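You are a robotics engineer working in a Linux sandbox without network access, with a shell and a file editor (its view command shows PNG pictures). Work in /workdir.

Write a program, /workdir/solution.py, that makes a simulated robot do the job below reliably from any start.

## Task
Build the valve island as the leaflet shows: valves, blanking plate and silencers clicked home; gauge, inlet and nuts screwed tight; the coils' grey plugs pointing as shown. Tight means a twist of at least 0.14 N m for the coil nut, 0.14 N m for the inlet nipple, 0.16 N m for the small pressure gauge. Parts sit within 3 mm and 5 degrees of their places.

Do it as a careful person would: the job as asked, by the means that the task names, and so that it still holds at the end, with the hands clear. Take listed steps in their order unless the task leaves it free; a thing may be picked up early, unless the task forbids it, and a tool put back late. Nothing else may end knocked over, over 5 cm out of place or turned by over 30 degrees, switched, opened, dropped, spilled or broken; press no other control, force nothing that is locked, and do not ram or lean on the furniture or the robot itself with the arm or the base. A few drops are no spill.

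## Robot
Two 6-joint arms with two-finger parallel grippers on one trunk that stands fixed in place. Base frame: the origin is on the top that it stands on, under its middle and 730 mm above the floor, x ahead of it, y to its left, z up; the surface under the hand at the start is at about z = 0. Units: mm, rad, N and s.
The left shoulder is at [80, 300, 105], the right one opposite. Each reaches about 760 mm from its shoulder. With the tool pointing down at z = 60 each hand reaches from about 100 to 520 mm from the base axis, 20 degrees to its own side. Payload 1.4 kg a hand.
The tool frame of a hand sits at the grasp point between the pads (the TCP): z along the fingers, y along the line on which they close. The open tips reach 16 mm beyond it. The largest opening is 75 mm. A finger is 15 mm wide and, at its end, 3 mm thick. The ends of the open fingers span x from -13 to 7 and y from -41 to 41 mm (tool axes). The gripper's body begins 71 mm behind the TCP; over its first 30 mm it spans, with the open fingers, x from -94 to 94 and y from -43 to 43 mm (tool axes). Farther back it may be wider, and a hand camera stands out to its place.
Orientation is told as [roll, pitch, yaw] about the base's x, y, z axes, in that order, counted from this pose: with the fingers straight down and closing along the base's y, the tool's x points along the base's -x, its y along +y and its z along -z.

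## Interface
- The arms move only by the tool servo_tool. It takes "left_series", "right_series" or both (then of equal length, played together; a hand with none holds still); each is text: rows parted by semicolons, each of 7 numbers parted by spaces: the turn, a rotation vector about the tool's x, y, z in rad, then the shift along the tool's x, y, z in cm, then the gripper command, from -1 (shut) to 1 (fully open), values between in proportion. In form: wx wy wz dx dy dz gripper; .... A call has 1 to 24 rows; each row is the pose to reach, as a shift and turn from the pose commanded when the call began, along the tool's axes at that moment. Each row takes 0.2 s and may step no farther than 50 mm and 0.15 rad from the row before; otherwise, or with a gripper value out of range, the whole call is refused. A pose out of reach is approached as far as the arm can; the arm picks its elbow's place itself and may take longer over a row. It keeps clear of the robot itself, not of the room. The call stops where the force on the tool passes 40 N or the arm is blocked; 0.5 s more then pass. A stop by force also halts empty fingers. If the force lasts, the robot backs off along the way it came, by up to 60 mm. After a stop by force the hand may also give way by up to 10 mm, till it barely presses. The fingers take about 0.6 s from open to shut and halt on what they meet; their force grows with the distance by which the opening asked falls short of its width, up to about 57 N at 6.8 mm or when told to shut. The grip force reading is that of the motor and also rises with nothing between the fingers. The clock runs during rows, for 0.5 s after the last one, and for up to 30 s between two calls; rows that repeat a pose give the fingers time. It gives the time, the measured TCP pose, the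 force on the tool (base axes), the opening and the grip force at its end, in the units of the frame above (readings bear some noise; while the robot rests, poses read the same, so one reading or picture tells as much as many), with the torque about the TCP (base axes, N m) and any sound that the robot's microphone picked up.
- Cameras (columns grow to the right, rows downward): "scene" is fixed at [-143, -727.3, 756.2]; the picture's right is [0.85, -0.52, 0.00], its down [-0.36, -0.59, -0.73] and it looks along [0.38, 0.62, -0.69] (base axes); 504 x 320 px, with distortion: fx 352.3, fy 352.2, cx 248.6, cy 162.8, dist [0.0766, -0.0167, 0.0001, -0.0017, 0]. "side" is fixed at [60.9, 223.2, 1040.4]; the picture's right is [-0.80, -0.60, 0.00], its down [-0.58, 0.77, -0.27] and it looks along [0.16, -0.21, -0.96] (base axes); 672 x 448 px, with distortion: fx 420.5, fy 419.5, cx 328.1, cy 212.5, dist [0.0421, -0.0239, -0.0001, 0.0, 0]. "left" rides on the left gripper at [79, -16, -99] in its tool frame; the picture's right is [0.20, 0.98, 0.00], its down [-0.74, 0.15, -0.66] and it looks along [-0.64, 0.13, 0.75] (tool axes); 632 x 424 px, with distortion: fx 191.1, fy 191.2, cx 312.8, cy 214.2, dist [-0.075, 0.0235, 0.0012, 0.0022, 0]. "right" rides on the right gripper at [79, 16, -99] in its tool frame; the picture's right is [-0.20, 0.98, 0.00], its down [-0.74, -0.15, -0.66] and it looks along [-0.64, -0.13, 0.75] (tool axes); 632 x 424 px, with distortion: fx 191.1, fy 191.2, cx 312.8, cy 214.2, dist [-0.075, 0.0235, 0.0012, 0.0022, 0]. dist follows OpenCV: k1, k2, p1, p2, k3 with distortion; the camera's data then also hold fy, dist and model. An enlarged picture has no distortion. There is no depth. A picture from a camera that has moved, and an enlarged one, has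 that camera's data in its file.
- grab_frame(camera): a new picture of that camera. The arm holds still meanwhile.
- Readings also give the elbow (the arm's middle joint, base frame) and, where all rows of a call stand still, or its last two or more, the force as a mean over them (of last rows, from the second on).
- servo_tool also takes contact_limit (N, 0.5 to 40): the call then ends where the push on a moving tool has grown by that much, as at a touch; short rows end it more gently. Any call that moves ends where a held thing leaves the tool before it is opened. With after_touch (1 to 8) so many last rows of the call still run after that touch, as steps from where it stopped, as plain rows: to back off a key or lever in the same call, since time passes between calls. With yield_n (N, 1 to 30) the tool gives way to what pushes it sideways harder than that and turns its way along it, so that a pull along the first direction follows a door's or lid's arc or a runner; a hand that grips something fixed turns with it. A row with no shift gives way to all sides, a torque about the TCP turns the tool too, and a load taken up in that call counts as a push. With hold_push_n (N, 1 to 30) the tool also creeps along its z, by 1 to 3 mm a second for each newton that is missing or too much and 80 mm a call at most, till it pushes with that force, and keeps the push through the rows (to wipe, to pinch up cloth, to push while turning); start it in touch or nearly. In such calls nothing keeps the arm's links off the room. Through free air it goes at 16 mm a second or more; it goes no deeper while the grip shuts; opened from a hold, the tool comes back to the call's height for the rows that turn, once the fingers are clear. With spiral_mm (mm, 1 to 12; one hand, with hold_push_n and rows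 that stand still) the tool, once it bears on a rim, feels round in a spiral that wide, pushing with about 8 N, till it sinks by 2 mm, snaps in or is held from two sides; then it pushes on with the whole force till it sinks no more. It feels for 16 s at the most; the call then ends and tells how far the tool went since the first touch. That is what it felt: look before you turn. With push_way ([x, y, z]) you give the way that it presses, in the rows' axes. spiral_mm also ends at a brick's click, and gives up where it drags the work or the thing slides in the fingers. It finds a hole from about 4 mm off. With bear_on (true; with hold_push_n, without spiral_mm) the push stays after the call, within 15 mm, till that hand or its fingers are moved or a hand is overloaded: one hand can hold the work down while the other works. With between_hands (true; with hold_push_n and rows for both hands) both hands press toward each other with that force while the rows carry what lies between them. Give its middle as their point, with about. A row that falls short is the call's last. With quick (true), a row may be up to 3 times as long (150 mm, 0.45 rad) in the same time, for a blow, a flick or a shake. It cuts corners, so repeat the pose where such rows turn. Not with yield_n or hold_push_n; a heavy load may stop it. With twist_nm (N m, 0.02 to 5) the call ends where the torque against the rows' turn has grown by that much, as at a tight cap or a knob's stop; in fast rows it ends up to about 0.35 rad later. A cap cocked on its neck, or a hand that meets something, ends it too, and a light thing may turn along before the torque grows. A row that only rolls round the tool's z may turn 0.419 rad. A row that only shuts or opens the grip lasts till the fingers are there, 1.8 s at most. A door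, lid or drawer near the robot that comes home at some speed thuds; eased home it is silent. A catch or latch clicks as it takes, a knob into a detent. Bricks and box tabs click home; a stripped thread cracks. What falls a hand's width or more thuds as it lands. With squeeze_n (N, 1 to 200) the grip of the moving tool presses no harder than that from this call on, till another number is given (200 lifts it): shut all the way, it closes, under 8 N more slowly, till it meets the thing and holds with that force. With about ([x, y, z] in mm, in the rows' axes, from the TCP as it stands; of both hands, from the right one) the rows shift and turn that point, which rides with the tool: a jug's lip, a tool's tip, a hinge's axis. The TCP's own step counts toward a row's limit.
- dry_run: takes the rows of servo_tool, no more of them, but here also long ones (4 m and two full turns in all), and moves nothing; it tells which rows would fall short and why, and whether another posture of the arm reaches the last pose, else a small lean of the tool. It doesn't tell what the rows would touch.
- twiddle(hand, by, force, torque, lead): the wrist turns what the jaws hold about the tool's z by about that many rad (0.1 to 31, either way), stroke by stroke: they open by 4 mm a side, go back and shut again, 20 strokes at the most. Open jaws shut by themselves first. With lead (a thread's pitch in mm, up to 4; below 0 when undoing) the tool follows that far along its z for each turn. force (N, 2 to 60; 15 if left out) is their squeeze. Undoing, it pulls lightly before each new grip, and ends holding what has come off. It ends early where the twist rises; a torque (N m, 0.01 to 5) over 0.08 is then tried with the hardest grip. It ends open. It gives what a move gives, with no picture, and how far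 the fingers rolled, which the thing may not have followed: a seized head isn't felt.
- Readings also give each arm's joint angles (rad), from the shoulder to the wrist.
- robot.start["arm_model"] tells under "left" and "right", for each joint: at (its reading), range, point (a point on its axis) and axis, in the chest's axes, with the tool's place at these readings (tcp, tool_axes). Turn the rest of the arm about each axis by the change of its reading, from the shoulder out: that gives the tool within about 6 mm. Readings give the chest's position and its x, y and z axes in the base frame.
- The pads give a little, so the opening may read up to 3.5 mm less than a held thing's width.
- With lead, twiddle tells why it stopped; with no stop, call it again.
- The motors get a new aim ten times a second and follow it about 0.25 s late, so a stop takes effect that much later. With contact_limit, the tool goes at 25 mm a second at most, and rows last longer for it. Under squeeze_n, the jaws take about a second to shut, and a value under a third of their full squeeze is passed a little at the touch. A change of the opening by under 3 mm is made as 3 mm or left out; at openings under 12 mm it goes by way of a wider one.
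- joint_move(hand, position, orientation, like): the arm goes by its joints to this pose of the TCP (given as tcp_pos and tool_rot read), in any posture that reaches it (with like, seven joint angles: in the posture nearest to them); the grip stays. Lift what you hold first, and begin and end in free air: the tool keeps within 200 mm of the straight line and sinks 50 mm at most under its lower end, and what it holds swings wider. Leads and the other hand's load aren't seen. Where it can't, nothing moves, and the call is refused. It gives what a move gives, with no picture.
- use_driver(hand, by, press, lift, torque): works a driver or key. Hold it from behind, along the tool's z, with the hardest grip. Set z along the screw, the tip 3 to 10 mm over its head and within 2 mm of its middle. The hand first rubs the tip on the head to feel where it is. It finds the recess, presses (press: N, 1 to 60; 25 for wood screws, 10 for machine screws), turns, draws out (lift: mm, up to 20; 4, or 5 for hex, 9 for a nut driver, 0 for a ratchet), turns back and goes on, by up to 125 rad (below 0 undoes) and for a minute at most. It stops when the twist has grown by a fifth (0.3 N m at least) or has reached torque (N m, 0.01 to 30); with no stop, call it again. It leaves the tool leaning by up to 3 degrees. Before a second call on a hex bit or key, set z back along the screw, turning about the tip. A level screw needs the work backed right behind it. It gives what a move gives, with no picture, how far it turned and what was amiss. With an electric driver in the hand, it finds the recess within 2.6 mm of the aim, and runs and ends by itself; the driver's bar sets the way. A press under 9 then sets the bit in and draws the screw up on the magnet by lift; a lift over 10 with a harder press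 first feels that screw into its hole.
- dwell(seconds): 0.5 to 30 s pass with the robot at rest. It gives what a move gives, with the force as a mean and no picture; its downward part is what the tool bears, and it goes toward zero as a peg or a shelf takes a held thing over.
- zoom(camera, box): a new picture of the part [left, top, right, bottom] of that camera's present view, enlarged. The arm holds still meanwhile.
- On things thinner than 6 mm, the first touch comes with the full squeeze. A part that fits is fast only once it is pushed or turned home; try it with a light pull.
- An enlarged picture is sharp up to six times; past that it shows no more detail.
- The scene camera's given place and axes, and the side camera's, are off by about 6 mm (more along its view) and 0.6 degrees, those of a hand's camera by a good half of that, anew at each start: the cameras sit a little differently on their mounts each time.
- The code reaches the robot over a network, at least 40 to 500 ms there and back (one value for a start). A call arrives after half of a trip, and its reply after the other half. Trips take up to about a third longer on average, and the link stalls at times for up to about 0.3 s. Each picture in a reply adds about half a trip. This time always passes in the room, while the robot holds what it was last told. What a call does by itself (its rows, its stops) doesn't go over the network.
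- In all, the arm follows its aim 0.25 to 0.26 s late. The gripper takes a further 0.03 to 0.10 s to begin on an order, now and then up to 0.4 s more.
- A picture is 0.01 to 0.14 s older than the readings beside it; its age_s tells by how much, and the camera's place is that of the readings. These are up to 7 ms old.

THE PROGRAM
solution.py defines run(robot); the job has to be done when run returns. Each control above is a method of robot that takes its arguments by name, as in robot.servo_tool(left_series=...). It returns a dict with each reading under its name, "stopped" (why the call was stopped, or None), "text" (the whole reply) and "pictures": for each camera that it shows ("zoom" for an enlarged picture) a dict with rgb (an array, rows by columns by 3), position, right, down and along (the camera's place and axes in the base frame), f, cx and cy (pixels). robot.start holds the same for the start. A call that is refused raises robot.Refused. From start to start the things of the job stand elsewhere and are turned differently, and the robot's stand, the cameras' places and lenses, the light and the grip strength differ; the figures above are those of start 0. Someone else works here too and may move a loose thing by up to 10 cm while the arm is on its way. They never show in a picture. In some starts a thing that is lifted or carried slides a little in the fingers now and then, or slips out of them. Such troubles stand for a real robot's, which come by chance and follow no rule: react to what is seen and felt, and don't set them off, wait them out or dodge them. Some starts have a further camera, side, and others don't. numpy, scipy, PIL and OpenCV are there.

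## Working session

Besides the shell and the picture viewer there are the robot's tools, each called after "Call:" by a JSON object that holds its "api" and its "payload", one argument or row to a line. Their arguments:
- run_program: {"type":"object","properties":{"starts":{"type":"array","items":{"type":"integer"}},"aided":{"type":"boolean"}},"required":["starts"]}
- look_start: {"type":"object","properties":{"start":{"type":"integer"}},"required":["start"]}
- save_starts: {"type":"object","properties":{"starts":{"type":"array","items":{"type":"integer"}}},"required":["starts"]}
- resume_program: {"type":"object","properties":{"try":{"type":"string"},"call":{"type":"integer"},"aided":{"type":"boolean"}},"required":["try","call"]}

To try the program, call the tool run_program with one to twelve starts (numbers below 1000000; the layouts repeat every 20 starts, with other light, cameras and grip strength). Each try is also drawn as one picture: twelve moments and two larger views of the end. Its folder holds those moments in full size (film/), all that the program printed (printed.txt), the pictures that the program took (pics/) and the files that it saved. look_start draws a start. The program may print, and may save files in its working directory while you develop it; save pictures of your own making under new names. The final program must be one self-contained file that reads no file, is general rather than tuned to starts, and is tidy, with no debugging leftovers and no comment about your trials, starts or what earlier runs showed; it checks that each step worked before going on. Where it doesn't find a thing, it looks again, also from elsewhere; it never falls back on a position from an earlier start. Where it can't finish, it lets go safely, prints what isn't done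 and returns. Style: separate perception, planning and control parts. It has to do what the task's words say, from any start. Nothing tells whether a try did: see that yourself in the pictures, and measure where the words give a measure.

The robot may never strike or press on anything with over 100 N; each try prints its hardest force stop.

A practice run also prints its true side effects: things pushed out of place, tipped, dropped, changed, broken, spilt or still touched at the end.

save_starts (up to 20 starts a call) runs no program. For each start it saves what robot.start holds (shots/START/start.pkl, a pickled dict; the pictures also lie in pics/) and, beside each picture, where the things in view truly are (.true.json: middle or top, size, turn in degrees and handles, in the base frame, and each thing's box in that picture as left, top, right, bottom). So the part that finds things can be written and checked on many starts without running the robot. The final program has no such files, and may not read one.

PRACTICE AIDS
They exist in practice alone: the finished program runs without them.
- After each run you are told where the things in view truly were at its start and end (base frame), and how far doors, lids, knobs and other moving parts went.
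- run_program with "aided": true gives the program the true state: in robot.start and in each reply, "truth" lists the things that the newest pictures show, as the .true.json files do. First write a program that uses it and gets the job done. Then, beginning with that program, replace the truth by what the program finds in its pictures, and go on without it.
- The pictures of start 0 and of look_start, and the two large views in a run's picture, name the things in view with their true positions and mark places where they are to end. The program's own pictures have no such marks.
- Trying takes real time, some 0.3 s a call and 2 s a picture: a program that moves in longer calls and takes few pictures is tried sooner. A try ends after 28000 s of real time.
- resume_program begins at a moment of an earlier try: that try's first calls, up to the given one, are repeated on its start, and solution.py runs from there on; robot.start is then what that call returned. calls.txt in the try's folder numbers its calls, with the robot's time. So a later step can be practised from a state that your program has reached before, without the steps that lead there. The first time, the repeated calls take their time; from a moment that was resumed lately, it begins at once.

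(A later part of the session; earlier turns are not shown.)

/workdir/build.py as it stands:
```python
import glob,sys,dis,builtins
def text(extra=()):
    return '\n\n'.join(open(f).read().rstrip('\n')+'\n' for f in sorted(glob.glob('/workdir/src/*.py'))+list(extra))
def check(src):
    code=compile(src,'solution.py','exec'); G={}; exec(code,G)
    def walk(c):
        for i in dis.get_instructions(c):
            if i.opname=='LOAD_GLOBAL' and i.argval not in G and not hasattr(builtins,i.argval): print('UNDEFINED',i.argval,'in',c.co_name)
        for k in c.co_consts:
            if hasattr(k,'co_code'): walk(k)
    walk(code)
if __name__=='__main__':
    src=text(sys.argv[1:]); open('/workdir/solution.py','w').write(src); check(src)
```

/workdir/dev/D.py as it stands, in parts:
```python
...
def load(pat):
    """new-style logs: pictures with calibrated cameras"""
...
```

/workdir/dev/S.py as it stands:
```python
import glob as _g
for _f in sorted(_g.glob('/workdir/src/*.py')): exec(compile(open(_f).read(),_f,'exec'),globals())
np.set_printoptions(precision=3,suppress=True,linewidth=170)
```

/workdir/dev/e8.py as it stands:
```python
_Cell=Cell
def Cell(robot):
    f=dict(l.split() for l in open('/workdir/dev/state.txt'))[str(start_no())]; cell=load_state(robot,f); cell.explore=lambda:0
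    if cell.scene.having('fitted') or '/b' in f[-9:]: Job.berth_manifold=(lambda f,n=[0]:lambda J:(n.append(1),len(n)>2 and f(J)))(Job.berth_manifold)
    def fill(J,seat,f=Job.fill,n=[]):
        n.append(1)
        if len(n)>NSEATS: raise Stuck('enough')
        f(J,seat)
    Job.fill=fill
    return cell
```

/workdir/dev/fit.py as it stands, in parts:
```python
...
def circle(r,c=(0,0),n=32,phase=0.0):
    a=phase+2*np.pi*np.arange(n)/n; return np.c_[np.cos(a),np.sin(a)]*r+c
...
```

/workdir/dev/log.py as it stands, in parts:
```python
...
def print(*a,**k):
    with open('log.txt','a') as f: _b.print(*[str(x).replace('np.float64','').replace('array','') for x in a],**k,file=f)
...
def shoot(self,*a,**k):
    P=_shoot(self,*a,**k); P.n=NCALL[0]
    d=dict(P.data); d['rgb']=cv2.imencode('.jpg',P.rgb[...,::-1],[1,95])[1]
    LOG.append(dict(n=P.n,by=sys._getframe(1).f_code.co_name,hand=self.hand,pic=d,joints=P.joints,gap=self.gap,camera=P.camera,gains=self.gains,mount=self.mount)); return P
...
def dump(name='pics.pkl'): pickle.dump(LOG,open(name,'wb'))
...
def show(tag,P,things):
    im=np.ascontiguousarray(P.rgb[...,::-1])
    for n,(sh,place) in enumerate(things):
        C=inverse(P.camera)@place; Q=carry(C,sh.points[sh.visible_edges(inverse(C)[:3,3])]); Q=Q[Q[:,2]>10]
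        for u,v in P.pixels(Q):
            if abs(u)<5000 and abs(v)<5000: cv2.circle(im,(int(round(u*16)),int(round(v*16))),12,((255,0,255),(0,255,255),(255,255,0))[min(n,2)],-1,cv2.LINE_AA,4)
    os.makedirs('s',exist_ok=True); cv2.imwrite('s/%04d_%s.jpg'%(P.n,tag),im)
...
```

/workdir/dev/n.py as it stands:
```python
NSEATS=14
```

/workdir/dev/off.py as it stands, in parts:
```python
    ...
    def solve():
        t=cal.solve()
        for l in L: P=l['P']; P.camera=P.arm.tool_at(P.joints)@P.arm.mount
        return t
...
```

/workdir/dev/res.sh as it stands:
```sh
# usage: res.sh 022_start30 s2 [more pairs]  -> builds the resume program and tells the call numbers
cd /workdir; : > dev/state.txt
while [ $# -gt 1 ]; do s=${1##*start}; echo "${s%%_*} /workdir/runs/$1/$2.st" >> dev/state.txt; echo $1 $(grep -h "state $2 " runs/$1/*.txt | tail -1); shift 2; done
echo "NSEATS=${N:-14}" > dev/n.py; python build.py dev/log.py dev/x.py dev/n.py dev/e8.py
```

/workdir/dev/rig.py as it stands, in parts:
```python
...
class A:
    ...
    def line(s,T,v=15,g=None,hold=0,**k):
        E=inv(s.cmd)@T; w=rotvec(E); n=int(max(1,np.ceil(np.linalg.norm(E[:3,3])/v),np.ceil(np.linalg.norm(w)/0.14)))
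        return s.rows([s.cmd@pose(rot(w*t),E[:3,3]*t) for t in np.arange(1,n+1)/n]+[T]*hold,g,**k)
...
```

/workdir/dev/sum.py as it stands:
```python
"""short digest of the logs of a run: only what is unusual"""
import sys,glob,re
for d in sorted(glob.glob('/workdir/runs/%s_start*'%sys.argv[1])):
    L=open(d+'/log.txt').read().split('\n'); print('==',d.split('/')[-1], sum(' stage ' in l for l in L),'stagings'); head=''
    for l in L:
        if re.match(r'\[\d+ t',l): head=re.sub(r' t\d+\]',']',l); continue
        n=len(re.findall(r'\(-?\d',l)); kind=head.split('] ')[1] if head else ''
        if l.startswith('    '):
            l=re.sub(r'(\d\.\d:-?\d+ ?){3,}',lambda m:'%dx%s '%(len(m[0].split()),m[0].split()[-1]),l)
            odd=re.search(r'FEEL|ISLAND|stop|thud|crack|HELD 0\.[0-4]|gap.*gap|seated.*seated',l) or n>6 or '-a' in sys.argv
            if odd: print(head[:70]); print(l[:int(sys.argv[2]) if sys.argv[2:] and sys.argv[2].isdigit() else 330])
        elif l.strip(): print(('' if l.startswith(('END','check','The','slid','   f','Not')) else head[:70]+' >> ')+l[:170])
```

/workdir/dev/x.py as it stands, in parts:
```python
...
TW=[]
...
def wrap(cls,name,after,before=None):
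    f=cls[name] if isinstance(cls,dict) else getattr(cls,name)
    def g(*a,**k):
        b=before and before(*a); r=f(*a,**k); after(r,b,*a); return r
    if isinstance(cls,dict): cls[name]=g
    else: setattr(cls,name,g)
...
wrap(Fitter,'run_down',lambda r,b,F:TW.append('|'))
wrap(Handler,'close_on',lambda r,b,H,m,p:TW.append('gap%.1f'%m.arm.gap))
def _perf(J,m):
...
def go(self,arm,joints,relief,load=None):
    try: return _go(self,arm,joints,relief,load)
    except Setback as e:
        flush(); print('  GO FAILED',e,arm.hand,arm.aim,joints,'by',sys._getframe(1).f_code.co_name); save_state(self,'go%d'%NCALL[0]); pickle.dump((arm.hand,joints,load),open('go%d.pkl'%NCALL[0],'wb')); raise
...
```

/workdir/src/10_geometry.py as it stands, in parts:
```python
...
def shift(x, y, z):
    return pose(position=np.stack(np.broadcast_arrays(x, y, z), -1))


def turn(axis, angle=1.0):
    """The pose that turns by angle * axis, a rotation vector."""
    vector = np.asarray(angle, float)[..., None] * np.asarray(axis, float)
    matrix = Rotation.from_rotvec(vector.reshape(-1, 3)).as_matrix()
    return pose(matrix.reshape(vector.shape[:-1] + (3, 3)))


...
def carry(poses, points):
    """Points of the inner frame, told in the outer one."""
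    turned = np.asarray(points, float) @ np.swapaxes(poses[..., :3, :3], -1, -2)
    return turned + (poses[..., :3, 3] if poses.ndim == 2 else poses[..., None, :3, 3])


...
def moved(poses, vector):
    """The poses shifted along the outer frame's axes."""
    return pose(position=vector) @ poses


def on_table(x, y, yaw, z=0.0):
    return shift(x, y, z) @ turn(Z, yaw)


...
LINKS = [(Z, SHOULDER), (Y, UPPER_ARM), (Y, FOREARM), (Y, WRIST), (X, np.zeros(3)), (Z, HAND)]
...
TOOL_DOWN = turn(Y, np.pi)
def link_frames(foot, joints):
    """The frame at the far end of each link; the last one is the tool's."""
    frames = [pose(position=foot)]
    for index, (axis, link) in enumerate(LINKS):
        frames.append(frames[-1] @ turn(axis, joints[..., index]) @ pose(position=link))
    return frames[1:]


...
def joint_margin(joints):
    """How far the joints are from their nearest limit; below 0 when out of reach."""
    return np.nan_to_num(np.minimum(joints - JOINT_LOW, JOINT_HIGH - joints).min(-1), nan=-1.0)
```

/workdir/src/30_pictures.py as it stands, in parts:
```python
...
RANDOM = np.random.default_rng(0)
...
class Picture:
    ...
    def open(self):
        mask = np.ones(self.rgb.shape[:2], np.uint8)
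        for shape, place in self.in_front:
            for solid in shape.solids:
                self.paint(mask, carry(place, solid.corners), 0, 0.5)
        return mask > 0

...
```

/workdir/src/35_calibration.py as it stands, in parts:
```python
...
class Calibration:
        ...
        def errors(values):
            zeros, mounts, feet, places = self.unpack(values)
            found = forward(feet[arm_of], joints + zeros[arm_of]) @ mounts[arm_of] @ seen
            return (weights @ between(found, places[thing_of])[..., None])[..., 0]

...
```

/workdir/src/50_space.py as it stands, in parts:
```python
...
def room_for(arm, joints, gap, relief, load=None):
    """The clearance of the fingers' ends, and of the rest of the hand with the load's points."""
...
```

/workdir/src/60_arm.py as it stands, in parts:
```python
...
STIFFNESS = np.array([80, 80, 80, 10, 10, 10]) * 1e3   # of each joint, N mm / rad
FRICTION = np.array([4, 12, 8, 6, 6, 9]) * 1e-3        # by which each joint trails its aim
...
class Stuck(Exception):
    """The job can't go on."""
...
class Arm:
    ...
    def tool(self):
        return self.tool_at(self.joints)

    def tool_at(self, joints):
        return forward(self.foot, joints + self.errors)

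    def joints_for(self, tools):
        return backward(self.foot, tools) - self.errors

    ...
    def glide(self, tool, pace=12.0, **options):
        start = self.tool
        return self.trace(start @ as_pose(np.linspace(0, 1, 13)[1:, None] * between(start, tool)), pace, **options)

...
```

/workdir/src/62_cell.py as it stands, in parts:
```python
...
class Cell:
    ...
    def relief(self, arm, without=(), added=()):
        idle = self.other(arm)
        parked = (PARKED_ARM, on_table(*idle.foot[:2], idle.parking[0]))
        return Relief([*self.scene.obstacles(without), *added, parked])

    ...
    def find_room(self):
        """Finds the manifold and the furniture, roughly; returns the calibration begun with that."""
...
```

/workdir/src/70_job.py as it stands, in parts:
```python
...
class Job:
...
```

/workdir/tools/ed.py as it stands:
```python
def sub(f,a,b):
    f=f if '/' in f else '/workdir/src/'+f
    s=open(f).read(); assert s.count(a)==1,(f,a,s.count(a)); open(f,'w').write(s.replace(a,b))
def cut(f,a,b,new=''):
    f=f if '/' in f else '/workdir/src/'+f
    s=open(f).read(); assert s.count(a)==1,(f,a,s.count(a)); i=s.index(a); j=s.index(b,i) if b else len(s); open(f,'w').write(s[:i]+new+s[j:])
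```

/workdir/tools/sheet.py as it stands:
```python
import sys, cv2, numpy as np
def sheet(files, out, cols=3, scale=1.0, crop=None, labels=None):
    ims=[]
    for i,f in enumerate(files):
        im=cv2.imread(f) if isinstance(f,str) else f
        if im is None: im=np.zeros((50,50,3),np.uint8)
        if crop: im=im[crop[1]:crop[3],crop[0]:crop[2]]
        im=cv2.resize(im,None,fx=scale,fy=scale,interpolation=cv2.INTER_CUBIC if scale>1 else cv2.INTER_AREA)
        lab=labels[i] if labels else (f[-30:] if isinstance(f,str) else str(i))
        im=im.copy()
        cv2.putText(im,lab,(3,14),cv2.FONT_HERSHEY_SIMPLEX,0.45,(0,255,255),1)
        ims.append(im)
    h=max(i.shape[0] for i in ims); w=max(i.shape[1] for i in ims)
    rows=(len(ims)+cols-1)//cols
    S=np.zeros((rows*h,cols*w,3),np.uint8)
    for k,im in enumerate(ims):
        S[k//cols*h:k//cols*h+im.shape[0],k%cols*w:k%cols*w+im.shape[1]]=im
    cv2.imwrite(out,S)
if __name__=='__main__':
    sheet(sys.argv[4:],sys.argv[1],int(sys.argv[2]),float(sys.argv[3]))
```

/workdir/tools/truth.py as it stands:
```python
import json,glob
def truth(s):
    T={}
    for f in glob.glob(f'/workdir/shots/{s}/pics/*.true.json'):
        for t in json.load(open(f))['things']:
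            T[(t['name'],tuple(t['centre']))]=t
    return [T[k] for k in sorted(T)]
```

```bash
cd /workdir && python dev/sum.py 030
```

```text
== 030_start66 7 stagings
   found 14 err [-0.44  0.28 -0.62] [1.88 1.21 1.68]
slid l [260.  -0.] -170 -> [230.  25.] 153 got [242.  18.] 161
slid l [242.  18.] 161 -> [230.  25.] 152 got [236.  20.] 157
[716] coil l SEAT c3 w43 [8. 8.] [438. 161.  23.]
    refit 0.73 0.95 d1.9 gap43.4 ISLAND 0.58 (0.0 0.3 47.2) (-0.9 0.4 39.2) (-0.0 -0.6 38.9) FEEL (0.2 0.2 1.9) (0.2 0.1 1.4) seated 0.78 0.60 z1.1 yaw0.0
[930] coil nut r SEAT c4 w20 [0. 0.] [ 277. -480.   15.]
    refit 0.84 1.00 d1.1 gap19.7 (-0.3 -0.6 23.3) (-0.8 -0.1 4.4) 2.6:8 ISLAND 0.60 2.6:0 ISLAND 0.60 2.6:2 ISLAND 0.60 2.6:4 ISLAND 0.60 2.6:3 ISLAND 0.60 2.6:0 ISLAND 0.60 2.6:6 ISLAND 0.60 2.6:5 ISLAND 0.59 2.6:5 ISLAND 0.60 2.6:22 | 25 24 28 24 17 17 12 30 22 21 21 28 19 28 37 seated 0.78 0.84 z0.8 yaw0.6
check coil seated 0.71 0.29 z0.9 yaw-3.0 seated 0.75 0.27 z-0.1 yaw-1.0
check coil seated 0.79 0.58 z-0.1 yaw-1.0
check coil seated 0.79 0.17 z0.3 yaw-0.3
The valve island is built.
END 1158 t 1610 cpu 150 mb 455
== 030_start67 11 stagings
   found 14 err [ 0.07 -0.07 -0.33] [1.06 1.37 1.5 ]
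slid r [285.  45.] -13 -> [230.  -5.] -32 got [239.  -7.] -31
[277] inlet nipple r stage [160. -90.  -0.] c10 w11 [45. 45.] [ 370. - >>   GO FAILED the right arm was stopped: out of reach right [ 1.87 -0.5   2.77  0.62  0.73 -1.87] [ 1.87 -0.49  2.78  0.63  0.74 -1.87] by hover
[277] inlet nipple r stage [160. -90.  -0.] c10 w11 [45. 45.] [ 370. - >> inlet nipple: the right arm was stopped: out of reach
[300] inlet nipple r stage [160. -90.  -0.] c11 w11 [45. 45.] [ 369. - >>   GO FAILED the right arm was stopped: out of reach right [ 1.87 -0.55  2.78  0.64  0.74 -1.87] [ 1.87 -0.49  2.78  0.63  0.74 -1.87] by hover
[300] inlet nipple r stage [160. -90.  -0.] c11 w11 [45. 45.] [ 369. - >> inlet nipple: the right arm was stopped: out of reach
check coil seated 0.68 0.52 z-0.1 yaw-3.0 seated 0.69 0.51 z-0.1 yaw-3.0 gap43.7 (-2.1 -0.3 1.7) seated 0.71 0.54 z0.8 yaw0.3
Not done: a move was refused: row 15 steps farther than a row can; nothing moved. Still to be fitted: nothing else.
[960] coil nut r SEAT c4 w20 [0. 0.] [ 339. -320.   15.]
    seated 0.85 0.70 z0.2 yaw-0.3 seated 0.86 0.71 z0.2 yaw-1.2
END 1087 t 1486 cpu 172 mb 457
== 030_start68 8 stagings
   found 14 err [-0.58 -0.   -0.47] [0.89 0.66 0.78]
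slid l [335. -33.] -3 -> [215. -20.] -39 got [216. -24.] -38
[150] gauge r SEAT c3 w40 [0. 0.] [ 473. -191.   33.] >> gauge: the gauge is not where it was
[150] gauge r SEAT c3 w40 [0. 0.] [ 473. -191.   33.] >>   searched [166] [[ 473. -191.   33.]] missing []
[664] coil l SEAT c3 w23 [0. 0.] [393. 231.  23.]
    refit 0.83 0.86 d1.8 gap23.4 (-0.1 -2.7 49.4) (-1.4 -0.1 28.2) (-1.1 0.1 11.0) (-1.0 0.3 0.9) ISLAND 0.59 seated 0.73 0.87 z0.6 yaw0.6
check coil seated 0.68 0.56 z-0.6 yaw-1.5
check coil seated 0.59 -0.27 z-0.9 yaw-2.3 seated 0.69 -0.04 z-0.9 yaw-0.5
check coil seated 0.70 0.57 z-0.6 yaw-1.1
The valve island is built.
END 1095 t 1627 cpu 151 mb 462
== 030_start69 7 stagings
   found 14 err [ 0.15  0.32 -0.49] [1.91 1.45 0.84]
slid l [304.  50.] 1 -> [245.  -5.] -26 got [257. -12.] -23
[274] inlet nipple l stage [ 400. -140.   -0.] c10 w11 [45. 45.] [210. >> inlet nipple: the inlet nipple is not where it was
[274] inlet nipple l stage [ 400. -140.   -0.] c10 w11 [45. 45.] [210. >>   searched [368] [[ 403. -140.   39.]] missing []
[611] blanking plate r SEAT c3 w57 [0. 0.] [ 327. -356.   17.] >> blanking plate: the blanking plate is not where it was
[611] blanking plate r SEAT c3 w57 [0. 0.] [ 327. -356.   17.] >>   searched [631] [[ 328. -357.   17.]] missing []
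[631] blanking plate r SEAT c3 w57 [0. 0.] [ 325. -354.   17.] >> blanking plate: the blanking plate is not where it was
[631] blanking plate r SEAT c3 w57 [0. 0.] [ 325. -354.   17.] >>   searched [651] [[ 326. -356.   17.]] missing []
[651] blanking plate r SEAT c3 w57 [8. 8.] [ 329. -354.   17.] >> blanking plate: the blanking plate is not where it was
[651] blanking plate r SEAT c3 w57 [8. 8.] [ 329. -354.   17.] >>   searched [671] [[ 330. -353.   17.]] missing []
[671] blanking plate r SEAT c3 w57 [0. 0.] [ 326. -355.   17.] >> blanking plate: the blanking plate is not where it was
[671] blanking plate r SEAT c3 w57 [0. 0.] [ 326. -355.   17.] >>   searched [691] [[ 328. -356.   17.]] missing []
[691] blanking plate r SEAT c3 w57 [8. 8.] [ 328. -354.   17.] >> blanking plate: the blanking plate is not where it was
[691] blanking plate r SEAT c3 w57 [8. 8.] [ 328. -354.   17.] >>   searched [711] [[ 329. -355.   17.]] missing []
[711] blanking plate r SEAT c3 w57 [8. 8.] [ 328. -355.   17.] >> blanking plate: the blanking plate is not where it was
[711] blanking plate r SEAT c3 w57 [8. 8.] [ 328. -355.   17.] >>   searched [731] [[ 330. -356.   17.]] missing []
[731] blanking plate r SEAT c3 w57 [0. 0.] [ 328. -356.   17.] >> blanking plate: the blanking plate is not where it was
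[731] blanking plate r SEAT c3 w57 [0. 0.] [ 328. -356.   17.] >>   searched [751] [[ 329. -355.   17.]] missing []
[751] blanking plate r SEAT c3 w57 [0. 0.] [ 328. -355.   17.] >> blanking plate: the blanking plate is not where it was
[751] blanking plate r SEAT c3 w57 [0. 0.] [ 328. -355.   17.] >>   searched [771] [[ 329. -354.   17.]] missing []
[771] blanking plate r SEAT c3 w57 [0. 0.] [ 328. -354.   17.] >> blanking plate: the blanking plate lies otherwise than thought
[774] blanking plate r stage [394. 143.  12.] c18 w57 [45. 36.] [ 329. >> blanking plate: the blanking plate is not where it was
[774] blanking plate r stage [394. 143.  12.] c18 w57 [45. 36.] [ 329. >>   searched [794] [[ 329. -353.   17.]] missing []
[794] blanking plate r SEAT c3 w57 [0. 0.] [ 325. -355.   17.] >> blanking plate: the blanking plate is not where it was
[794] blanking plate r SEAT c3 w57 [0. 0.] [ 325. -355.   17.] >>   searched [814] [[ 327. -356.   17.]] missing []
[814] blanking plate r SEAT c4 w57 [15. 15.] [ 326. -355.   17.] >> blanking plate: the blanking plate is not where it was
[814] blanking plate r SEAT c4 w57 [15. 15.] [ 326. -355.   17.] >>   searched [834] [[ 328. -354.   17.]] missing []
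[834] blanking plate r SEAT c4 w57 [15. 15.] [ 326. -355.   17.] >> blanking plate: the blanking plate is not where it was
[834] blanking plate r SEAT c4 w57 [15. 15.] [ 326. -355.   17.] >>   searched [854] [[ 327. -354.   17.]] missing []
[854] blanking plate r SEAT c4 w57 [0. 0.] [ 325. -355.   17.] >> blanking plate: the blanking plate is not where it was
[854] blanking plate r SEAT c4 w57 [0. 0.] [ 325. -355.   17.] >>   searched [874] [[ 326. -355.   17.]] missing []
[874] blanking plate r SEAT c3 w57 [0. 0.] [ 323. -354.   17.] >> blanking plate: the blanking plate is not where it was
[874] blanking plate r SEAT c3 w57 [0. 0.] [ 323. -354.   17.] >>   searched [894] [[ 324. -353.   17.]] missing []
[894] blanking plate r SEAT c3 w57 [0. 0.] [ 323. -355.   17.] >> blanking plate: the blanking plate is not where it was
[894] blanking plate r SEAT c3 w57 [0. 0.] [ 323. -355.   17.] >>   searched [915] [[ 324. -355.   17.]] missing []
[915] blanking plate r SEAT c3 w57 [0. 0.] [ 323. -356.   17.] >> blanking plate: the blanking plate is not where it was
[915] blanking plate r SEAT c3 w57 [0. 0.] [ 323. -356.   17.] >>   searched [936] [[ 325. -356.   17.]] missing []
Not done: the blanking plate can't be fitted. Still to be fitted: blanking plate, green valve, coil, coil, coil, coil nut, coil nut, coil nut.
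END 937 t 952 cpu 161 mb 543
== 030_start70 7 stagings
   found 14 err [-0.74  0.18 -0.46] [1.4  1.57 0.69]
slid r [233.   6.] 139 -> [215.  25.] 148 got [217.  24.] 147
check coil seated 0.72 0.19 z-0.2 yaw0.4
check coil seated 0.74 0.58 z-0.4 yaw0.3
check coil seated 0.75 0.48 z-0.6 yaw0.1
The valve island is built.
END 973 t 1298 cpu 130 mb 453
== 030_start71 6 stagings
   found 14 err [-0.33 -0.4  -0.5 ] [1.21 0.98 0.47]
slid r [371. -76.] -173 -> [230.  25.] 150 got [238.  20.] 153
[359] silencer r SEAT c6 w15 [45. 45.] [ 372. -294.   16.]
    refit 0.83 0.79 d5.8 gap13.4 (-5.1 1.9 22.5) (0.4 0.2 12.7) (0.3 0.4 12.7) FEEL (0.0 0.2 3.5) p8 (0.2 0.4 2.9) <384 heard: snap> p15 seated 0.83 -0.17 z1.1 yaw-0.7
[426] blue valve l stage [ 400. -140.   -0.] c7 w58 [42. 30.] [286. 12 >> blue valve: the blue valve is not where it was
[426] blue valve l stage [ 400. -140.   -0.] c7 w58 [42. 30.] [286. 12 >>   searched [441] [[286. 127.  17.]] missing []
[639] coil l SEAT c3 w23 [0. 0.] [467. 208.  23.]
    refit 0.84 0.82 d2.5 gap23.4 (0.3 3.7 48.3) (0.6 0.5 40.1) (-0.4 0.4 39.8) FEEL (0.1 -1.0 1.7) (0.2 -0.8 1.9) seated 0.76 0.77 z0.2 yaw-1.1
check coil seated 0.76 0.25 z-0.5 yaw-0.0
check coil seated 0.76 0.57 z-0.6 yaw-0.4
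check coil seated 0.79 0.49 z0.4 yaw-1.3
The valve island is built.
END 1002 t 1454 cpu 142 mb 471
```

```bash
cd /workdir; sed -n '/^\[611/,/^\[691/p' runs/030_start69/log.txt | grep "^    " | cut -c1-200; sed -n '/^\[274/,/^\[385/p' runs/030_start69/log.txt | cut -c1-150 | head -8;  sed -n '/^\[426/,/^\[46/p' runs/030_start71/log.txt | cut -c1-150 | head -8; tail -5 runs/030_start67/calls.txt; cd runs/030_start69/s; python ../../../tools/sheet.py /tmp/a.png 4 0.55 $(ls 06[1-9]*refit* | head -4)
```

```text
    refit 0.98 0.86 d1.6
    refit 0.98 0.92 d1.9
    refit 0.99 0.93 d1.6
    refit 0.98 0.92 d2.0
[274 t329] inlet nipple l stage [ 400. -140.   -0.] c10 w11 [45. 45.] [210. 110.  10.]
inlet nipple: the inlet nipple is not where it was
    refit 0.84 0.66 d5.8 gap9.8
  searched [368] [[ 403. -140.   39.]] missing []
[368 t397] inlet nipple l stage [ 400. -140.   -0.] c11 w11 [45. 45.] [206. 114.  10.]
    refit 0.83 0.61 d2.3 gap9.8
[387 t414] inlet nipple r SEAT c3 w11 [0. 0.] [ 400. -140.   17.]
    refit 0.86 0.87 d4.0 gap10.5 (0.1 3.1 22.3) (-0.1 0.2 5.2) 2.6:3 2.6:8 2.6:4 2.6:2 2.6:2 2.6:3 2.6:-1 2.6:1 2.6:2 2.6:14 | 43 seated 0.86 0.84 z0.
[426 t519] blue valve l stage [ 400. -140.   -0.] c7 w58 [42. 30.] [286. 127.  17.]
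blue valve: the blue valve is not where it was
    refit 0.34 -0.78 d10.1
  searched [441] [[286. 127.  17.]] missing []
[441 t539] blue valve l stage [ 400. -140.   -0.] c10 w58 [37. 38.] [354.  79.  12.]
    refit 0.79 0.94 d2.1 gap57.8 HELD 0.79 d5.5 a1
[459 t554] blue valve r SEAT c2 w58 [0. 0.] [ 400. -140.   17.]
    refit 0.85 0.99 d1.5 gap57.6 (1.7 3.9 21.4) (0.1 0.0 5.5) p8 (0.1 0.1 5.3) p15 (0.7 0.1 3.7) <479 heard: snap> p21 seated 0.85 0.93 z0.4 yaw-0.0
1080 2182.4 s servo_tool
1081 2183.9 s servo_tool
1082 2184.0 s zoom
1083 2190.1 s servo_tool
1084 2191.7 s servo_tool
```

View /tmp/a.png

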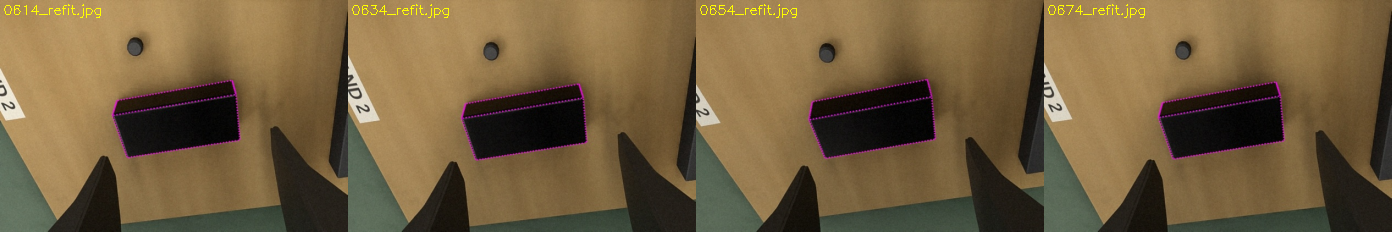

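```bash
cd /workdir; cat > /tmp/e.py <<'EOF'
from ed import *
sub('dev/x.py',"wrap(Handler,'close_on',lambda r,b,H,m,p:TW.append('gap%.1f'%m.arm.gap))","wrap(Arm,'set_opening',lambda r,b,a,o:o==0 and sys._getframe(2).f_code.co_name=='close_on' and TW.append('gap%.1f'%a.gap))")
EOF
PYTHONPATH=tools python /tmp/e.py; grep "state s5" runs/030_start69/states.txt; N=1 bash dev/res.sh 030_start69 s5; cat > dev/e9.py <<'EOF'
def _so(r,b,a,o):
    if o==0:
        P=a.shoot(carry(a.tool,[0,0,10]),60); show('closed',P,[]); print('closed',a.gap,a.tool[:3,3],a.force,a.tool_at(a.aim)[:3,3]); raise Stuck('enough')
wrap(Arm,'set_opening',_so)
def _gl(r,b,a,t,*k): P=a.shoot(carry(a.tool,[0,0,10]),60); show('glided',P,[]); print('glide',t[:3,3],a.tool[:3,3],a.force,a.gap)
wrap(Arm,'glide',_gl)
EOF
python build.py dev/log.py dev/x.py dev/n.py dev/e8.py dev/e9.py
```

```text
state s5 call 611
030_start69 state s5 call 611
```

Call:
{"api": "resume_program", "payload": {
  "try": "runs/030_start69",
  "call": 611
}}

```text
start 69: the program ran to its end; ended at 1185 s after 14 calls; force stops 0; side effects: none; picture: runs/031_start69/film.png
truly, at the start (base frame, mm): valve manifold middle [303.0, 49.0, 20.0], turned 1.0 degrees; solenoid coil middle [378.0, 336.0, 23.0], turned 41.0 degrees; solenoid coil middle [501.0, 419.0, 16.0], turned -95.0 degrees; solenoid coil middle [458.0, 233.0, 23.0], turned -121.0 degrees; blue valve middle [276.0, 246.0, 22.0], turned 129.0 degrees; coil nut middle [258.0, -241.0, 15.0], turned -82.0 degrees; red valve middle [282.0, 407.0, 22.0], turned 9.0 degrees; coil nut middle [327.0, -173.0, 11.0], turned -27.0 degrees; green valve middle [311.0, 312.0, 43.0], turned -88.0 degrees; coil nut middle [490.0, -407.0, 15.0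], turned 67.0 degrees; blanking plate middle [329.0, -356.0, 17.0], turned -91.0 degrees; silencer middle [509.0, -293.0, 8.0], turned 14.0 degrees; silencer middle [417.0, -195.0, 17.0], turned -116.0 degrees; inlet nipple middle [377.0, -211.0, 19.0], turned 83.0 degrees; small pressure gauge middle [387.0, -342.0, 24.0], turned 18.0 degrees; valve board middle [356.0, 314.0, 10.0], turned -88.0 degrees
truly, at the end (base frame, mm): valve manifold middle [255.0, -11.0, 20.0], turned -23.0 degrees; solenoid coil middle [378.0, 336.0, 23.0], turned 41.0 degrees; solenoid coil middle [501.0, 419.0, 16.0], turned -95.0 degrees; solenoid coil middle [458.0, 233.0, 23.0], turned -121.0 degrees; blue valve middle [186.0, 18.0, 66.0], turned -23.0 degrees; coil nut middle [258.0, -241.0, 15.0], turned -82.0 degrees; red valve middle [225.0, 2.0, 66.0], turned -22.0 degrees; coil nut middle [327.0, -173.0, 11.0], turned -27.0 degrees; green valve middle [311.0, 312.0, 43.0], turned -88.0 degrees; coil nut middle [490.0, -407.0, 15.0], turned 67.0 degrees; blanking plate middle [327.0, -355.0, 17.0], turned -90.0 degrees; silencer middle [328.0, -64.0, 45.0], turned 9.0 degrees; silencer middle [344.0, -25.0, 45.0], turned 57.0 degrees; inlet nipple middle [370.0, -58.0, 45.0], turned 9.0 degrees; small pressure gauge middle [142.0, 36.0, 42.0], turned 139.0 degrees; fittings board middle [365.0, -305.0, 13.0], turned -90.0 degrees
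```

```bash
cd /workdir && cat runs/031_start69/log.txt | cut -c1-220; cd runs/031_start69/s; python ../../../tools/sheet.py /tmp/a.png 2 0.9 $(ls | head -4)
```

```text
[611 t374] blanking plate r SEAT c3 w57 [0. 0.] [ 327. -356.   17.]
glide [ 328.19 -356.49   59.9 ] [ 333.71 -356.88   60.73] [ 1.9 -0.1 -0.9] 67.6
glide [ 328.19 -356.49   34.18] [ 334.62 -357.63   38.68] [ 1.  -1.3  6.9] 67.6
closed 0.0 [ 331.9  -356.58   38.42] [ 0.1 -1.   5.6] [ 326.07 -357.12   29.34]
Not done: enough. Still to be fitted: blanking plate, green valve, coil, coil, coil, coil nut, coil nut, coil nut.
glide [ 334.3  -355.73   68.91] [ 338.84 -355.84   68.38] [ 0.9 -0.1 -0.3] 10.0
    refit 0.98 0.88 d1.4
END 625 t 383 cpu 2 mb 243
```

View /tmp/a.png

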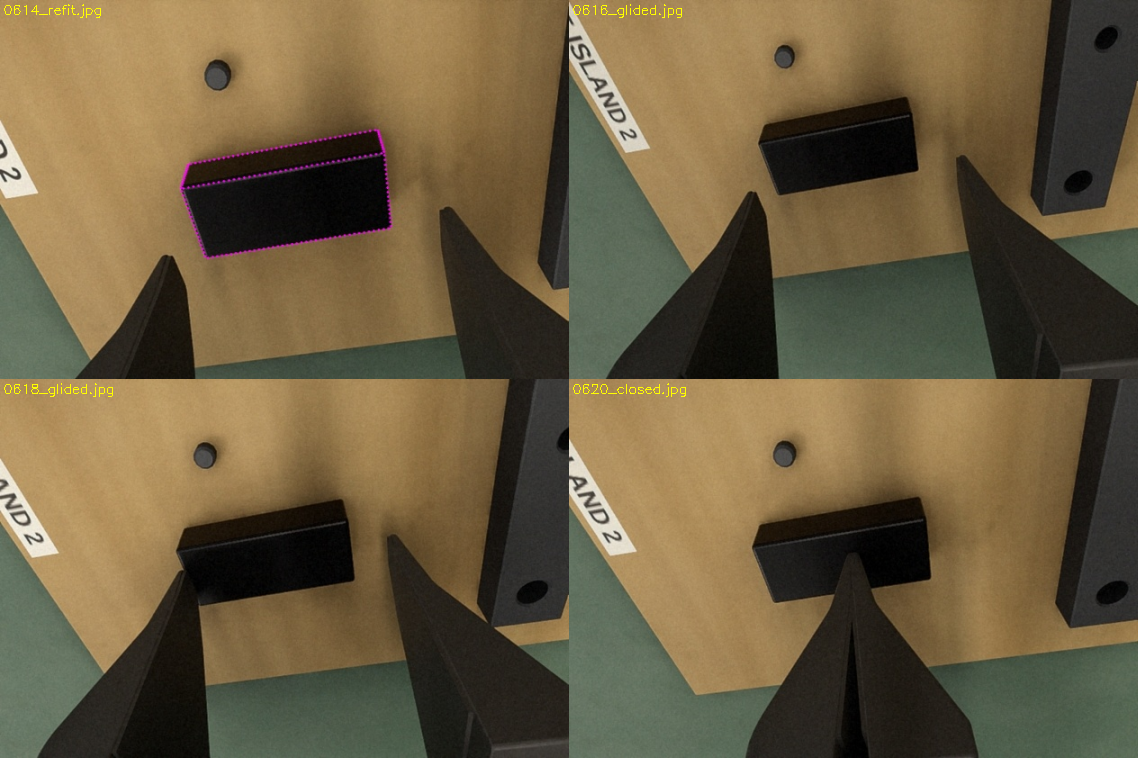

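```bash
cd /workdir; cat > dev/e9.py <<'EOF'
PL=[]
wrap(Arm,'play',lambda r,b,a,rows:PL.append((a.hand,b,np.array(rows),a.joints.copy(),a.errors.copy(),a.force,a.moment)),lambda a,rows:(a.aim.copy(),a.joints.copy()))
def _build(J):
    cell=J.cell; calibration,wide=cell.find_room()
    for arm in cell.arms:
        R=cell.relief(arm); n=0
        while n<45:
            t=on_table(*arm.foot[:2],RANDOM.uniform(-1.5,.7)*arm.side)@shift(RANDOM.uniform(180,430),0,RANDOM.uniform(130,200))@turn(Z,RANDOM.uniform(-2,2))@turn(Y,RANDOM.uniform(-.8,.8)*(n%3>0))@TOOL_DOWN
            q=arm.joints_for(t)
            if joint_margin(q)>.1 and np.minimum(*room_for(arm,q[None],75,R))[0]>15:
                with suppress(Setback): cell.go(arm,q,R); n+=1; arm.glide(moved(t,-25*Z)) if n%3==0 else 0
    pickle.dump(PL,open('plays.pkl','wb'))
Job.build=_build
EOF
python build.py dev/log.py dev/x.py dev/e9.py
```

```text
(no output)
```

Call:
{"api": "run_program", "payload": {
  "starts": [69,67,62]
}}

```text
start 69: the program ran to its end; ended at 462 s after 166 calls; force stops 0; side effects: none; picture: runs/032_start69/film.png
truly, at the start (base frame, mm): valve manifold middle [303.0, 49.0, 20.0], turned 1.0 degrees; solenoid coil middle [378.0, 336.0, 23.0], turned 41.0 degrees; solenoid coil middle [501.0, 419.0, 16.0], turned -95.0 degrees; solenoid coil middle [458.0, 233.0, 23.0], turned -121.0 degrees; blue valve middle [276.0, 246.0, 22.0], turned 129.0 degrees; coil nut middle [258.0, -241.0, 15.0], turned -82.0 degrees; red valve middle [282.0, 407.0, 22.0], turned 9.0 degrees; coil nut middle [327.0, -173.0, 11.0], turned -27.0 degrees; green valve middle [311.0, 312.0, 43.0], turned -88.0 degrees; coil nut middle [490.0, -407.0, 15.0], turned 67.0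 degrees; blanking plate middle [329.0, -356.0, 17.0], turned -91.0 degrees; silencer middle [509.0, -293.0, 8.0], turned 14.0 degrees; silencer middle [417.0, -195.0, 17.0], turned -116.0 degrees; inlet nipple middle [377.0, -211.0, 19.0], turned 83.0 degrees; small pressure gauge middle [387.0, -342.0, 24.0], turned 18.0 degrees; valve board middle [356.0, 314.0, 10.0], turned -88.0 degrees
truly, at the end (base frame, mm): valve manifold middle [303.0, 49.0, 20.0], turned 1.0 degrees; solenoid coil middle [378.0, 336.0, 23.0], turned 41.0 degrees; solenoid coil middle [501.0, 419.0, 16.0], turned -95.0 degrees; solenoid coil middle [458.0, 233.0, 23.0], turned -121.0 degrees; blue valve middle [276.0, 246.0, 22.0], turned 129.0 degrees; coil nut middle [258.0, -241.0, 15.0], turned -82.0 degrees; red valve middle [282.0, 407.0, 22.0], turned 9.0 degrees; coil nut middle [327.0, -173.0, 11.0], turned -27.0 degrees; green valve middle [311.0, 312.0, 43.0], turned -88.0 degrees; coil nut middle [490.0, -407.0, 15.0], turned 67.0 degrees; blanking plate middle [329.0, -356.0, 17.0], turned -91.0 degrees; silencer middle [509.0, -293.0, 8.0], turned 14.0 degrees; silencer middle [417.0, -195.0, 17.0], turned -116.0 degrees; inlet nipple middle [377.0, -211.0, 19.0], turned 83.0 degrees; small pressure gauge middle [387.0, -342.0, 24.0], turned 18.0 degrees; valve board middle [356.0, 314.0, 10.0], turned -88.0 degrees

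start 67: the program ran to its end; ended at 461 s after 155 calls; force stops 0; side effects: none; picture: runs/032_start67/film.png
truly, at the start (base frame, mm): valve manifold middle [284.0, 45.0, 20.0], turned -13.0 degrees; solenoid coil middle [438.0, 242.0, 23.0], turned -5.0 degrees; solenoid coil middle [369.0, 482.0, 16.0], turned 76.0 degrees; solenoid coil middle [513.0, 221.0, 12.0], turned -96.0 degrees; blue valve middle [320.0, 245.0, 43.0], turned -90.0 degrees; coil nut middle [310.0, -189.0, 15.0], turned 83.0 degrees; red valve middle [260.0, 438.0, 22.0], turned 116.0 degrees; coil nut middle [310.0, -152.0, 6.0], turned 71.0 degrees; green valve middle [320.0, 315.0, 43.0], turned -90.0 degrees; coil nut middle [339.0, -320.0, 15.0], turned -94.0 degrees; blanking plate middle [331.0, -451.0, 13.0], turned -95.0 degrees; silencer middle [490.0, -306.0, 17.0], turned 177.0 degrees; silencer middle [377.0, -319.0, 17.0], turned 5.0 degrees; inlet nipple middle [386.0, -380.0, 19.0], turned 151.0 degrees; small pressure gauge middle [504.0, -425.0, 18.0], turned 41.0 degrees; fittings board middle [365.0, -305.0, 13.0], turned -90.0 degrees
truly, at the end (base frame, mm): valve manifold middle [284.0, 45.0, 20.0], turned -13.0 degrees; solenoid coil middle [438.0, 242.0, 23.0], turned -5.0 degrees; solenoid coil middle [369.0, 482.0, 16.0], turned 76.0 degrees; solenoid coil middle [513.0, 221.0, 12.0], turned -96.0 degrees; blue valve middle [320.0, 245.0, 43.0], turned -90.0 degrees; coil nut middle [310.0, -189.0, 15.0], turned 83.0 degrees; red valve middle [260.0, 438.0, 22.0], turned 116.0 degrees; coil nut middle [310.0, -152.0, 6.0], turned 71.0 degrees; green valve middle [320.0, 315.0, 43.0], turned -90.0 degrees; coil nut middle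 [339.0, -320.0, 15.0], turned -94.0 degrees; blanking plate middle [331.0, -451.0, 13.0], turned -95.0 degrees; silencer middle [490.0, -306.0, 17.0], turned 177.0 degrees; silencer middle [377.0, -319.0, 17.0], turned 5.0 degrees; inlet nipple middle [386.0, -380.0, 19.0], turned 151.0 degrees; small pressure gauge middle [504.0, -425.0, 18.0], turned 41.0 degrees; fittings board middle [365.0, -305.0, 13.0], turned -90.0 degrees

start 62: the program ran to its end; ended at 468 s after 157 calls; force stops 0; side effects: none; picture: runs/032_start62/film.png
truly, at the start (base frame, mm): valve manifold middle [242.0, -84.0, 20.0], turned -13.0 degrees; solenoid coil middle [355.0, 152.0, 23.0], turned 124.0 degrees; solenoid coil middle [418.0, 183.0, 23.0], turned -7.0 degrees; solenoid coil middle [453.0, 286.0, 23.0], turned -77.0 degrees; blue valve middle [276.0, 187.0, 43.0], turned -93.0 degrees; coil nut middle [261.0, -279.0, 15.0], turned -179.0 degrees; red valve middle [202.0, 362.0, 22.0], turned 108.0 degrees; coil nut middle [237.0, -242.0, 15.0], turned 162.0 degrees; green valve middle [298.0, 250.0, 22.0], turned -11.0 degrees; coil nut middle [318.0, -306.0, 15.0], turned 37.0 degrees; blanking plate middle [249.0, -471.0, 17.0], turned 85.0 degrees; silencer middle [400.0, -384.0, 17.0], turned -90.0 degrees; silencer middle [341.0, -411.0, 17.0], turned -115.0 degrees; inlet nipple middle [381.0, -476.0, 19.0], turned -155.0 degrees; small pressure gauge middle [317.0, -353.0, 27.0], turned 88.0 degrees; valve board middle [325.0, 254.0, 10.0], turned -93.0 degrees
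truly, at the end (base frame, mm): valve manifold middle [242.0, -84.0, 20.0], turned -13.0 degrees; solenoid coil middle [355.0, 152.0, 23.0], turned 124.0 degrees; solenoid coil middle [418.0, 183.0, 23.0], turned -7.0 degrees; solenoid coil middle [453.0, 286.0, 23.0], turned -77.0 degrees; blue valve middle [276.0, 187.0, 43.0], turned -93.0 degrees; coil nut middle [261.0, -279.0, 15.0], turned -179.0 degrees; red valve middle [202.0, 362.0, 22.0], turned 108.0 degrees; coil nut middle [237.0, -242.0, 15.0], turned 162.0 degrees; green valve middle [298.0, 250.0, 22.0], turned -11.0 degrees; coil nut middle [318.0, -306.0, 15.0], turned 37.0 degrees; blanking plate middle [249.0, -471.0, 17.0], turned 85.0 degrees; silencer middle [400.0, -384.0, 17.0], turned -90.0 degrees; silencer middle [341.0, -411.0, 17.0], turned -115.0 degrees; inlet nipple middle [381.0, -476.0, 19.0], turned -155.0 degrees; small pressure gauge middle [317.0, -353.0, 27.0], turned 88.0 degrees; fittings board middle [316.0, -351.0, 13.0], turned -93.0 degrees
```

```bash
cd /workdir; cat > /tmp/t.py <<'EOF'
import sys; sys.path[:0]=['dev']
from D import *
np.set_printoptions(precision=1,suppress=True,linewidth=200)
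def grav(q):
    fr=link_frames(np.zeros(3),q); org=np.array([np.zeros(3)]+[f[:3,3] for f in fr[:-1]]); ax=np.array([f[:3,:3]@a for f,(a,_) in zip(fr,LINKS)])
    cols=[]
    for k,pts in ((1,[[0,0,0]]),(2,[[0,0,0],[60,0,0]]),(3,[[0,0,0]]),(5,[[-44,0,-100],[56,0,-100],[-44,100,-100],[-44,0,0]])):
        for p in carry(fr[k],pts): cols.append((ax*np.cross(p-org,-Z)).sum(1)*(np.arange(6)<=k)/STIFFNESS)
    return np.array(cols).T
for s in (69,67,62):
  PL=pickle.load(open(f'runs/032_start{s}/plays.pkl','rb'))
  for h in ('left','right'):
    A=[];r=[];Jn=[]
    for hand,(aim0,q0),rows,q,err,f,m in PL:
        if hand!=h: continue
        R=np.vstack([aim0,rows]); 
        if len(R)<4: continue
        mv=R[-1]-R[max(len(R)-7,0)]; late=R[-1]-R[max(len(R)-5,0)]; ok=(abs(mv)>.04)&(mv*late>0)
        F=np.c_[np.diag(np.sign(mv)),-grav(q+err),np.eye(6)]
        A+=list(F[ok]); r+=list((rows[-1]-q)[ok]); Jn+=list(np.flatnonzero(ok))
    A,r,Jn=np.array(A),np.array(r),np.array(Jn); print(s,h,len(r))
    rms=lambda e:np.array([np.sqrt(np.mean(e[Jn==j]**2)) for j in range(6)])*1e3
    print('  now  ',rms(r-A[:,:6]@FRICTION))
    for name,c in (('fric',list(range(6))),('const',[*range(6),*range(14,20)]),('grav',list(range(14))),('all',list(range(20)))):
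        x=np.linalg.solve(A[:,c].T@A[:,c]+np.eye(len(c))*1e-7,A[:,c].T@r); print('  %-5s'%name,rms(r-A[:,c]@x),x[:6]*1e3,x[6:14] if name=='grav' else x[6:12]*1e3 if name=='const' else '')
EOF
python /tmp/t.py
```

```text
69 left 247
  now   [ 3.3  5.8  3.4 13.5  3.3  5.8]
  fric  [ 2.9  3.4  3.3 13.2  3.3  4. ] [2.5 7.4 7.2 8.7 6.6 4.8] 
  const [ 2.5  3.4  3.2 12.8  3.3  3.8] [2.5 7.3 7.5 9.8 6.6 4.8] [ 1.5  0.6 -1.1  3.4 -0.2  1.3]
  grav  [ 2.9  2.9  3.2 12.7  3.3  4.1] [2.5 8.8 7.4 9.4 4.8 4.8] [ 2.2  1.4  0.4 -1.8 -0.7  0.4 -0.1  0.8]
  all   [ 2.5  2.9  3.2 12.7  2.9  3.8] [2.5 8.5 7.5 9.4 4.8 4.8] 
69 right 218
  now   [ 3.1  5.1  5.5 17.5  2.8  4.5]
  fric  [ 2.7  3.4  4.9 17.4  2.8  2.8] [2.5 8.2 5.4 7.3 6.4 5.5] 
  const [ 2.6  3.3  3.5 15.7  2.7  2.6] [ 2.4  8.2  6.6 10.5  6.3  5.6] [-1.   1.  -3.6  8.2  0.5 -1. ]
  grav  [ 2.7  3.9  3.9 16.1  4.5  2.8] [2.5 8.7 6.1 9.2 4.8 5.4] [ 0.2  5.7 -3.3 -2.1 -1.   0.6  0.1  0.6]
  all   [ 2.6  3.1  3.5 15.5  2.7  2.6] [ 2.4  8.7  6.7 10.7  5.3  5.5] 
67 left 213
  now   [ 2.7  6.6  4.9 14.1  3.   5. ]
  fric  [ 2.6  3.5  4.9 14.   3.   3.7] [4.7 6.3 7.3 8.1 6.4 5.6] 
  const [ 2.6  3.4  4.8 14.   3.   3.6] [4.7 6.4 6.8 8.2 6.4 5.6] [-0.  -0.3  0.9  0.5  0.5 -0.4]
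  grav  [ 2.6  3.4  4.8 13.8  2.9  3.6] [4.7 5.6 7.  8.  6.5 5.7] [-1.  -0.3  0.1 -0.3 -0.1  0.3 -0.1  0.1]
  all   [ 2.6  3.4  4.5 13.8  3.   3.6] [4.7 5.5 7.2 8.2 6.5 5.7] 
67 right 227
  now   [ 3.9  6.3  4.4 14.5  3.6  5.4]
  fric  [ 3.7  4.2  4.  14.4  3.6  4.4] [3.  7.3 6.2 8.3 5.5 5.9] 
  const [ 3.7  3.6  3.6 13.9  3.6  4.4] [ 3.1  6.8  7.1 10.1  5.5  5.9] [-0.5  2.2 -1.9  4.1  0.4 -0.1]
  grav  [ 3.7  3.8  4.  13.5  4.9  4.4] [3.  8.2 6.4 9.5 3.4 6. ] [ 1.1  6.5 -5.2 -1.7 -0.7  0.5 -0.1  0.8]
  all   [ 3.7  3.4  3.8 13.1  4.6  4.4] [3.1 7.  7.2 9.7 3.9 6.1] 
62 left 246
  now   [ 3.4  6.4  4.1 14.   2.5  6.4]
  fric  [ 3.4  4.1  4.1 13.6  2.4  4. ] [4.2 7.1 8.3 9.1 5.6 4. ] 
  const [ 3.4  4.   4.  13.1  2.4  3.8] [ 4.3  7.   8.5 10.2  5.7  3.9] [-0.5  0.7 -0.7  3.7 -0.4  1.1]
  grav  [ 3.4  3.9  4.  12.9  3.   4.1] [ 4.2  8.2  8.4 10.4  4.3  4. ] [ 1.7  3.4 -1.7 -1.7 -0.8  0.3 -0.1  0.7]
  all   [ 3.4  3.9  3.9 12.9  2.6  3.9] [ 4.3  8.   8.6 10.4  4.4  3.9] 
62 right 222
  now   [ 3.   5.9  5.7 13.8  3.2  6.6]
  fric  [ 2.7  4.   5.2 13.6  2.9  3.6] [2.8 7.6 5.6 8.4 7.5 3.5] 
  const [ 2.7  3.9  4.6 12.8  2.   3.2] [2.9 7.2 6.5 9.9 7.7 3.2] [ 0.5  1.  -2.6  4.9  2.   1.8]
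  grav  [ 2.7  4.4  4.7 12.5  4.1  3.5] [ 2.8  8.2  6.  10.   6.1  3.4] [-0.3  2.5 -0.6 -1.8 -0.9  0.5  0.1  0.6]
  all   [ 2.7  3.8  4.6 12.5  2.9  3.1] [2.9 7.  6.4 9.7 6.8 3.1] 
```

```bash
cd /workdir; cat > /tmp/t2.py <<'EOF'
import sys; sys.path[:0]=['dev']
from D import *
im=np.full((6*150,7*200,3),255,np.uint8); row=0
for s in (69,67,62):
  PL=pickle.load(open(f'runs/032_start{s}/plays.pkl','rb'))
  for h in ('left','right'):
    for hand,(aim0,q0),rows,q,err,f,m in PL:
        R=np.vstack([aim0,rows])
        if hand!=h or len(R)<4: continue
        mv=R[-1]-R[max(len(R)-7,0)]; e=(rows[-1]-q)[3]
        if abs(mv[3])<.03: continue
        for k,(v,lo,hi) in enumerate(((q[1],-1,1.5),(q[2],0,3.1),(q[3],-1.6,1.6),(q[4],-1.5,1.5),(q[5],-2.1,2.1),(q[1:4].sum(),2,4.2),(mv[3],-1,1))):
            cv2.circle(im,(int(k*200+(v-lo)/(hi-lo)*195),int(row*150+75-e*1500)),2,(0,0,255) if mv[3]>0 else (255,0,0),-1); cv2.line(im,(k*200,row*150+75),(k*200+190,row*150+75),(200,200,200))
    row+=1
cv2.imwrite('/tmp/a.png',im)
EOF
python /tmp/t2.py
```

```text
(no output)
```

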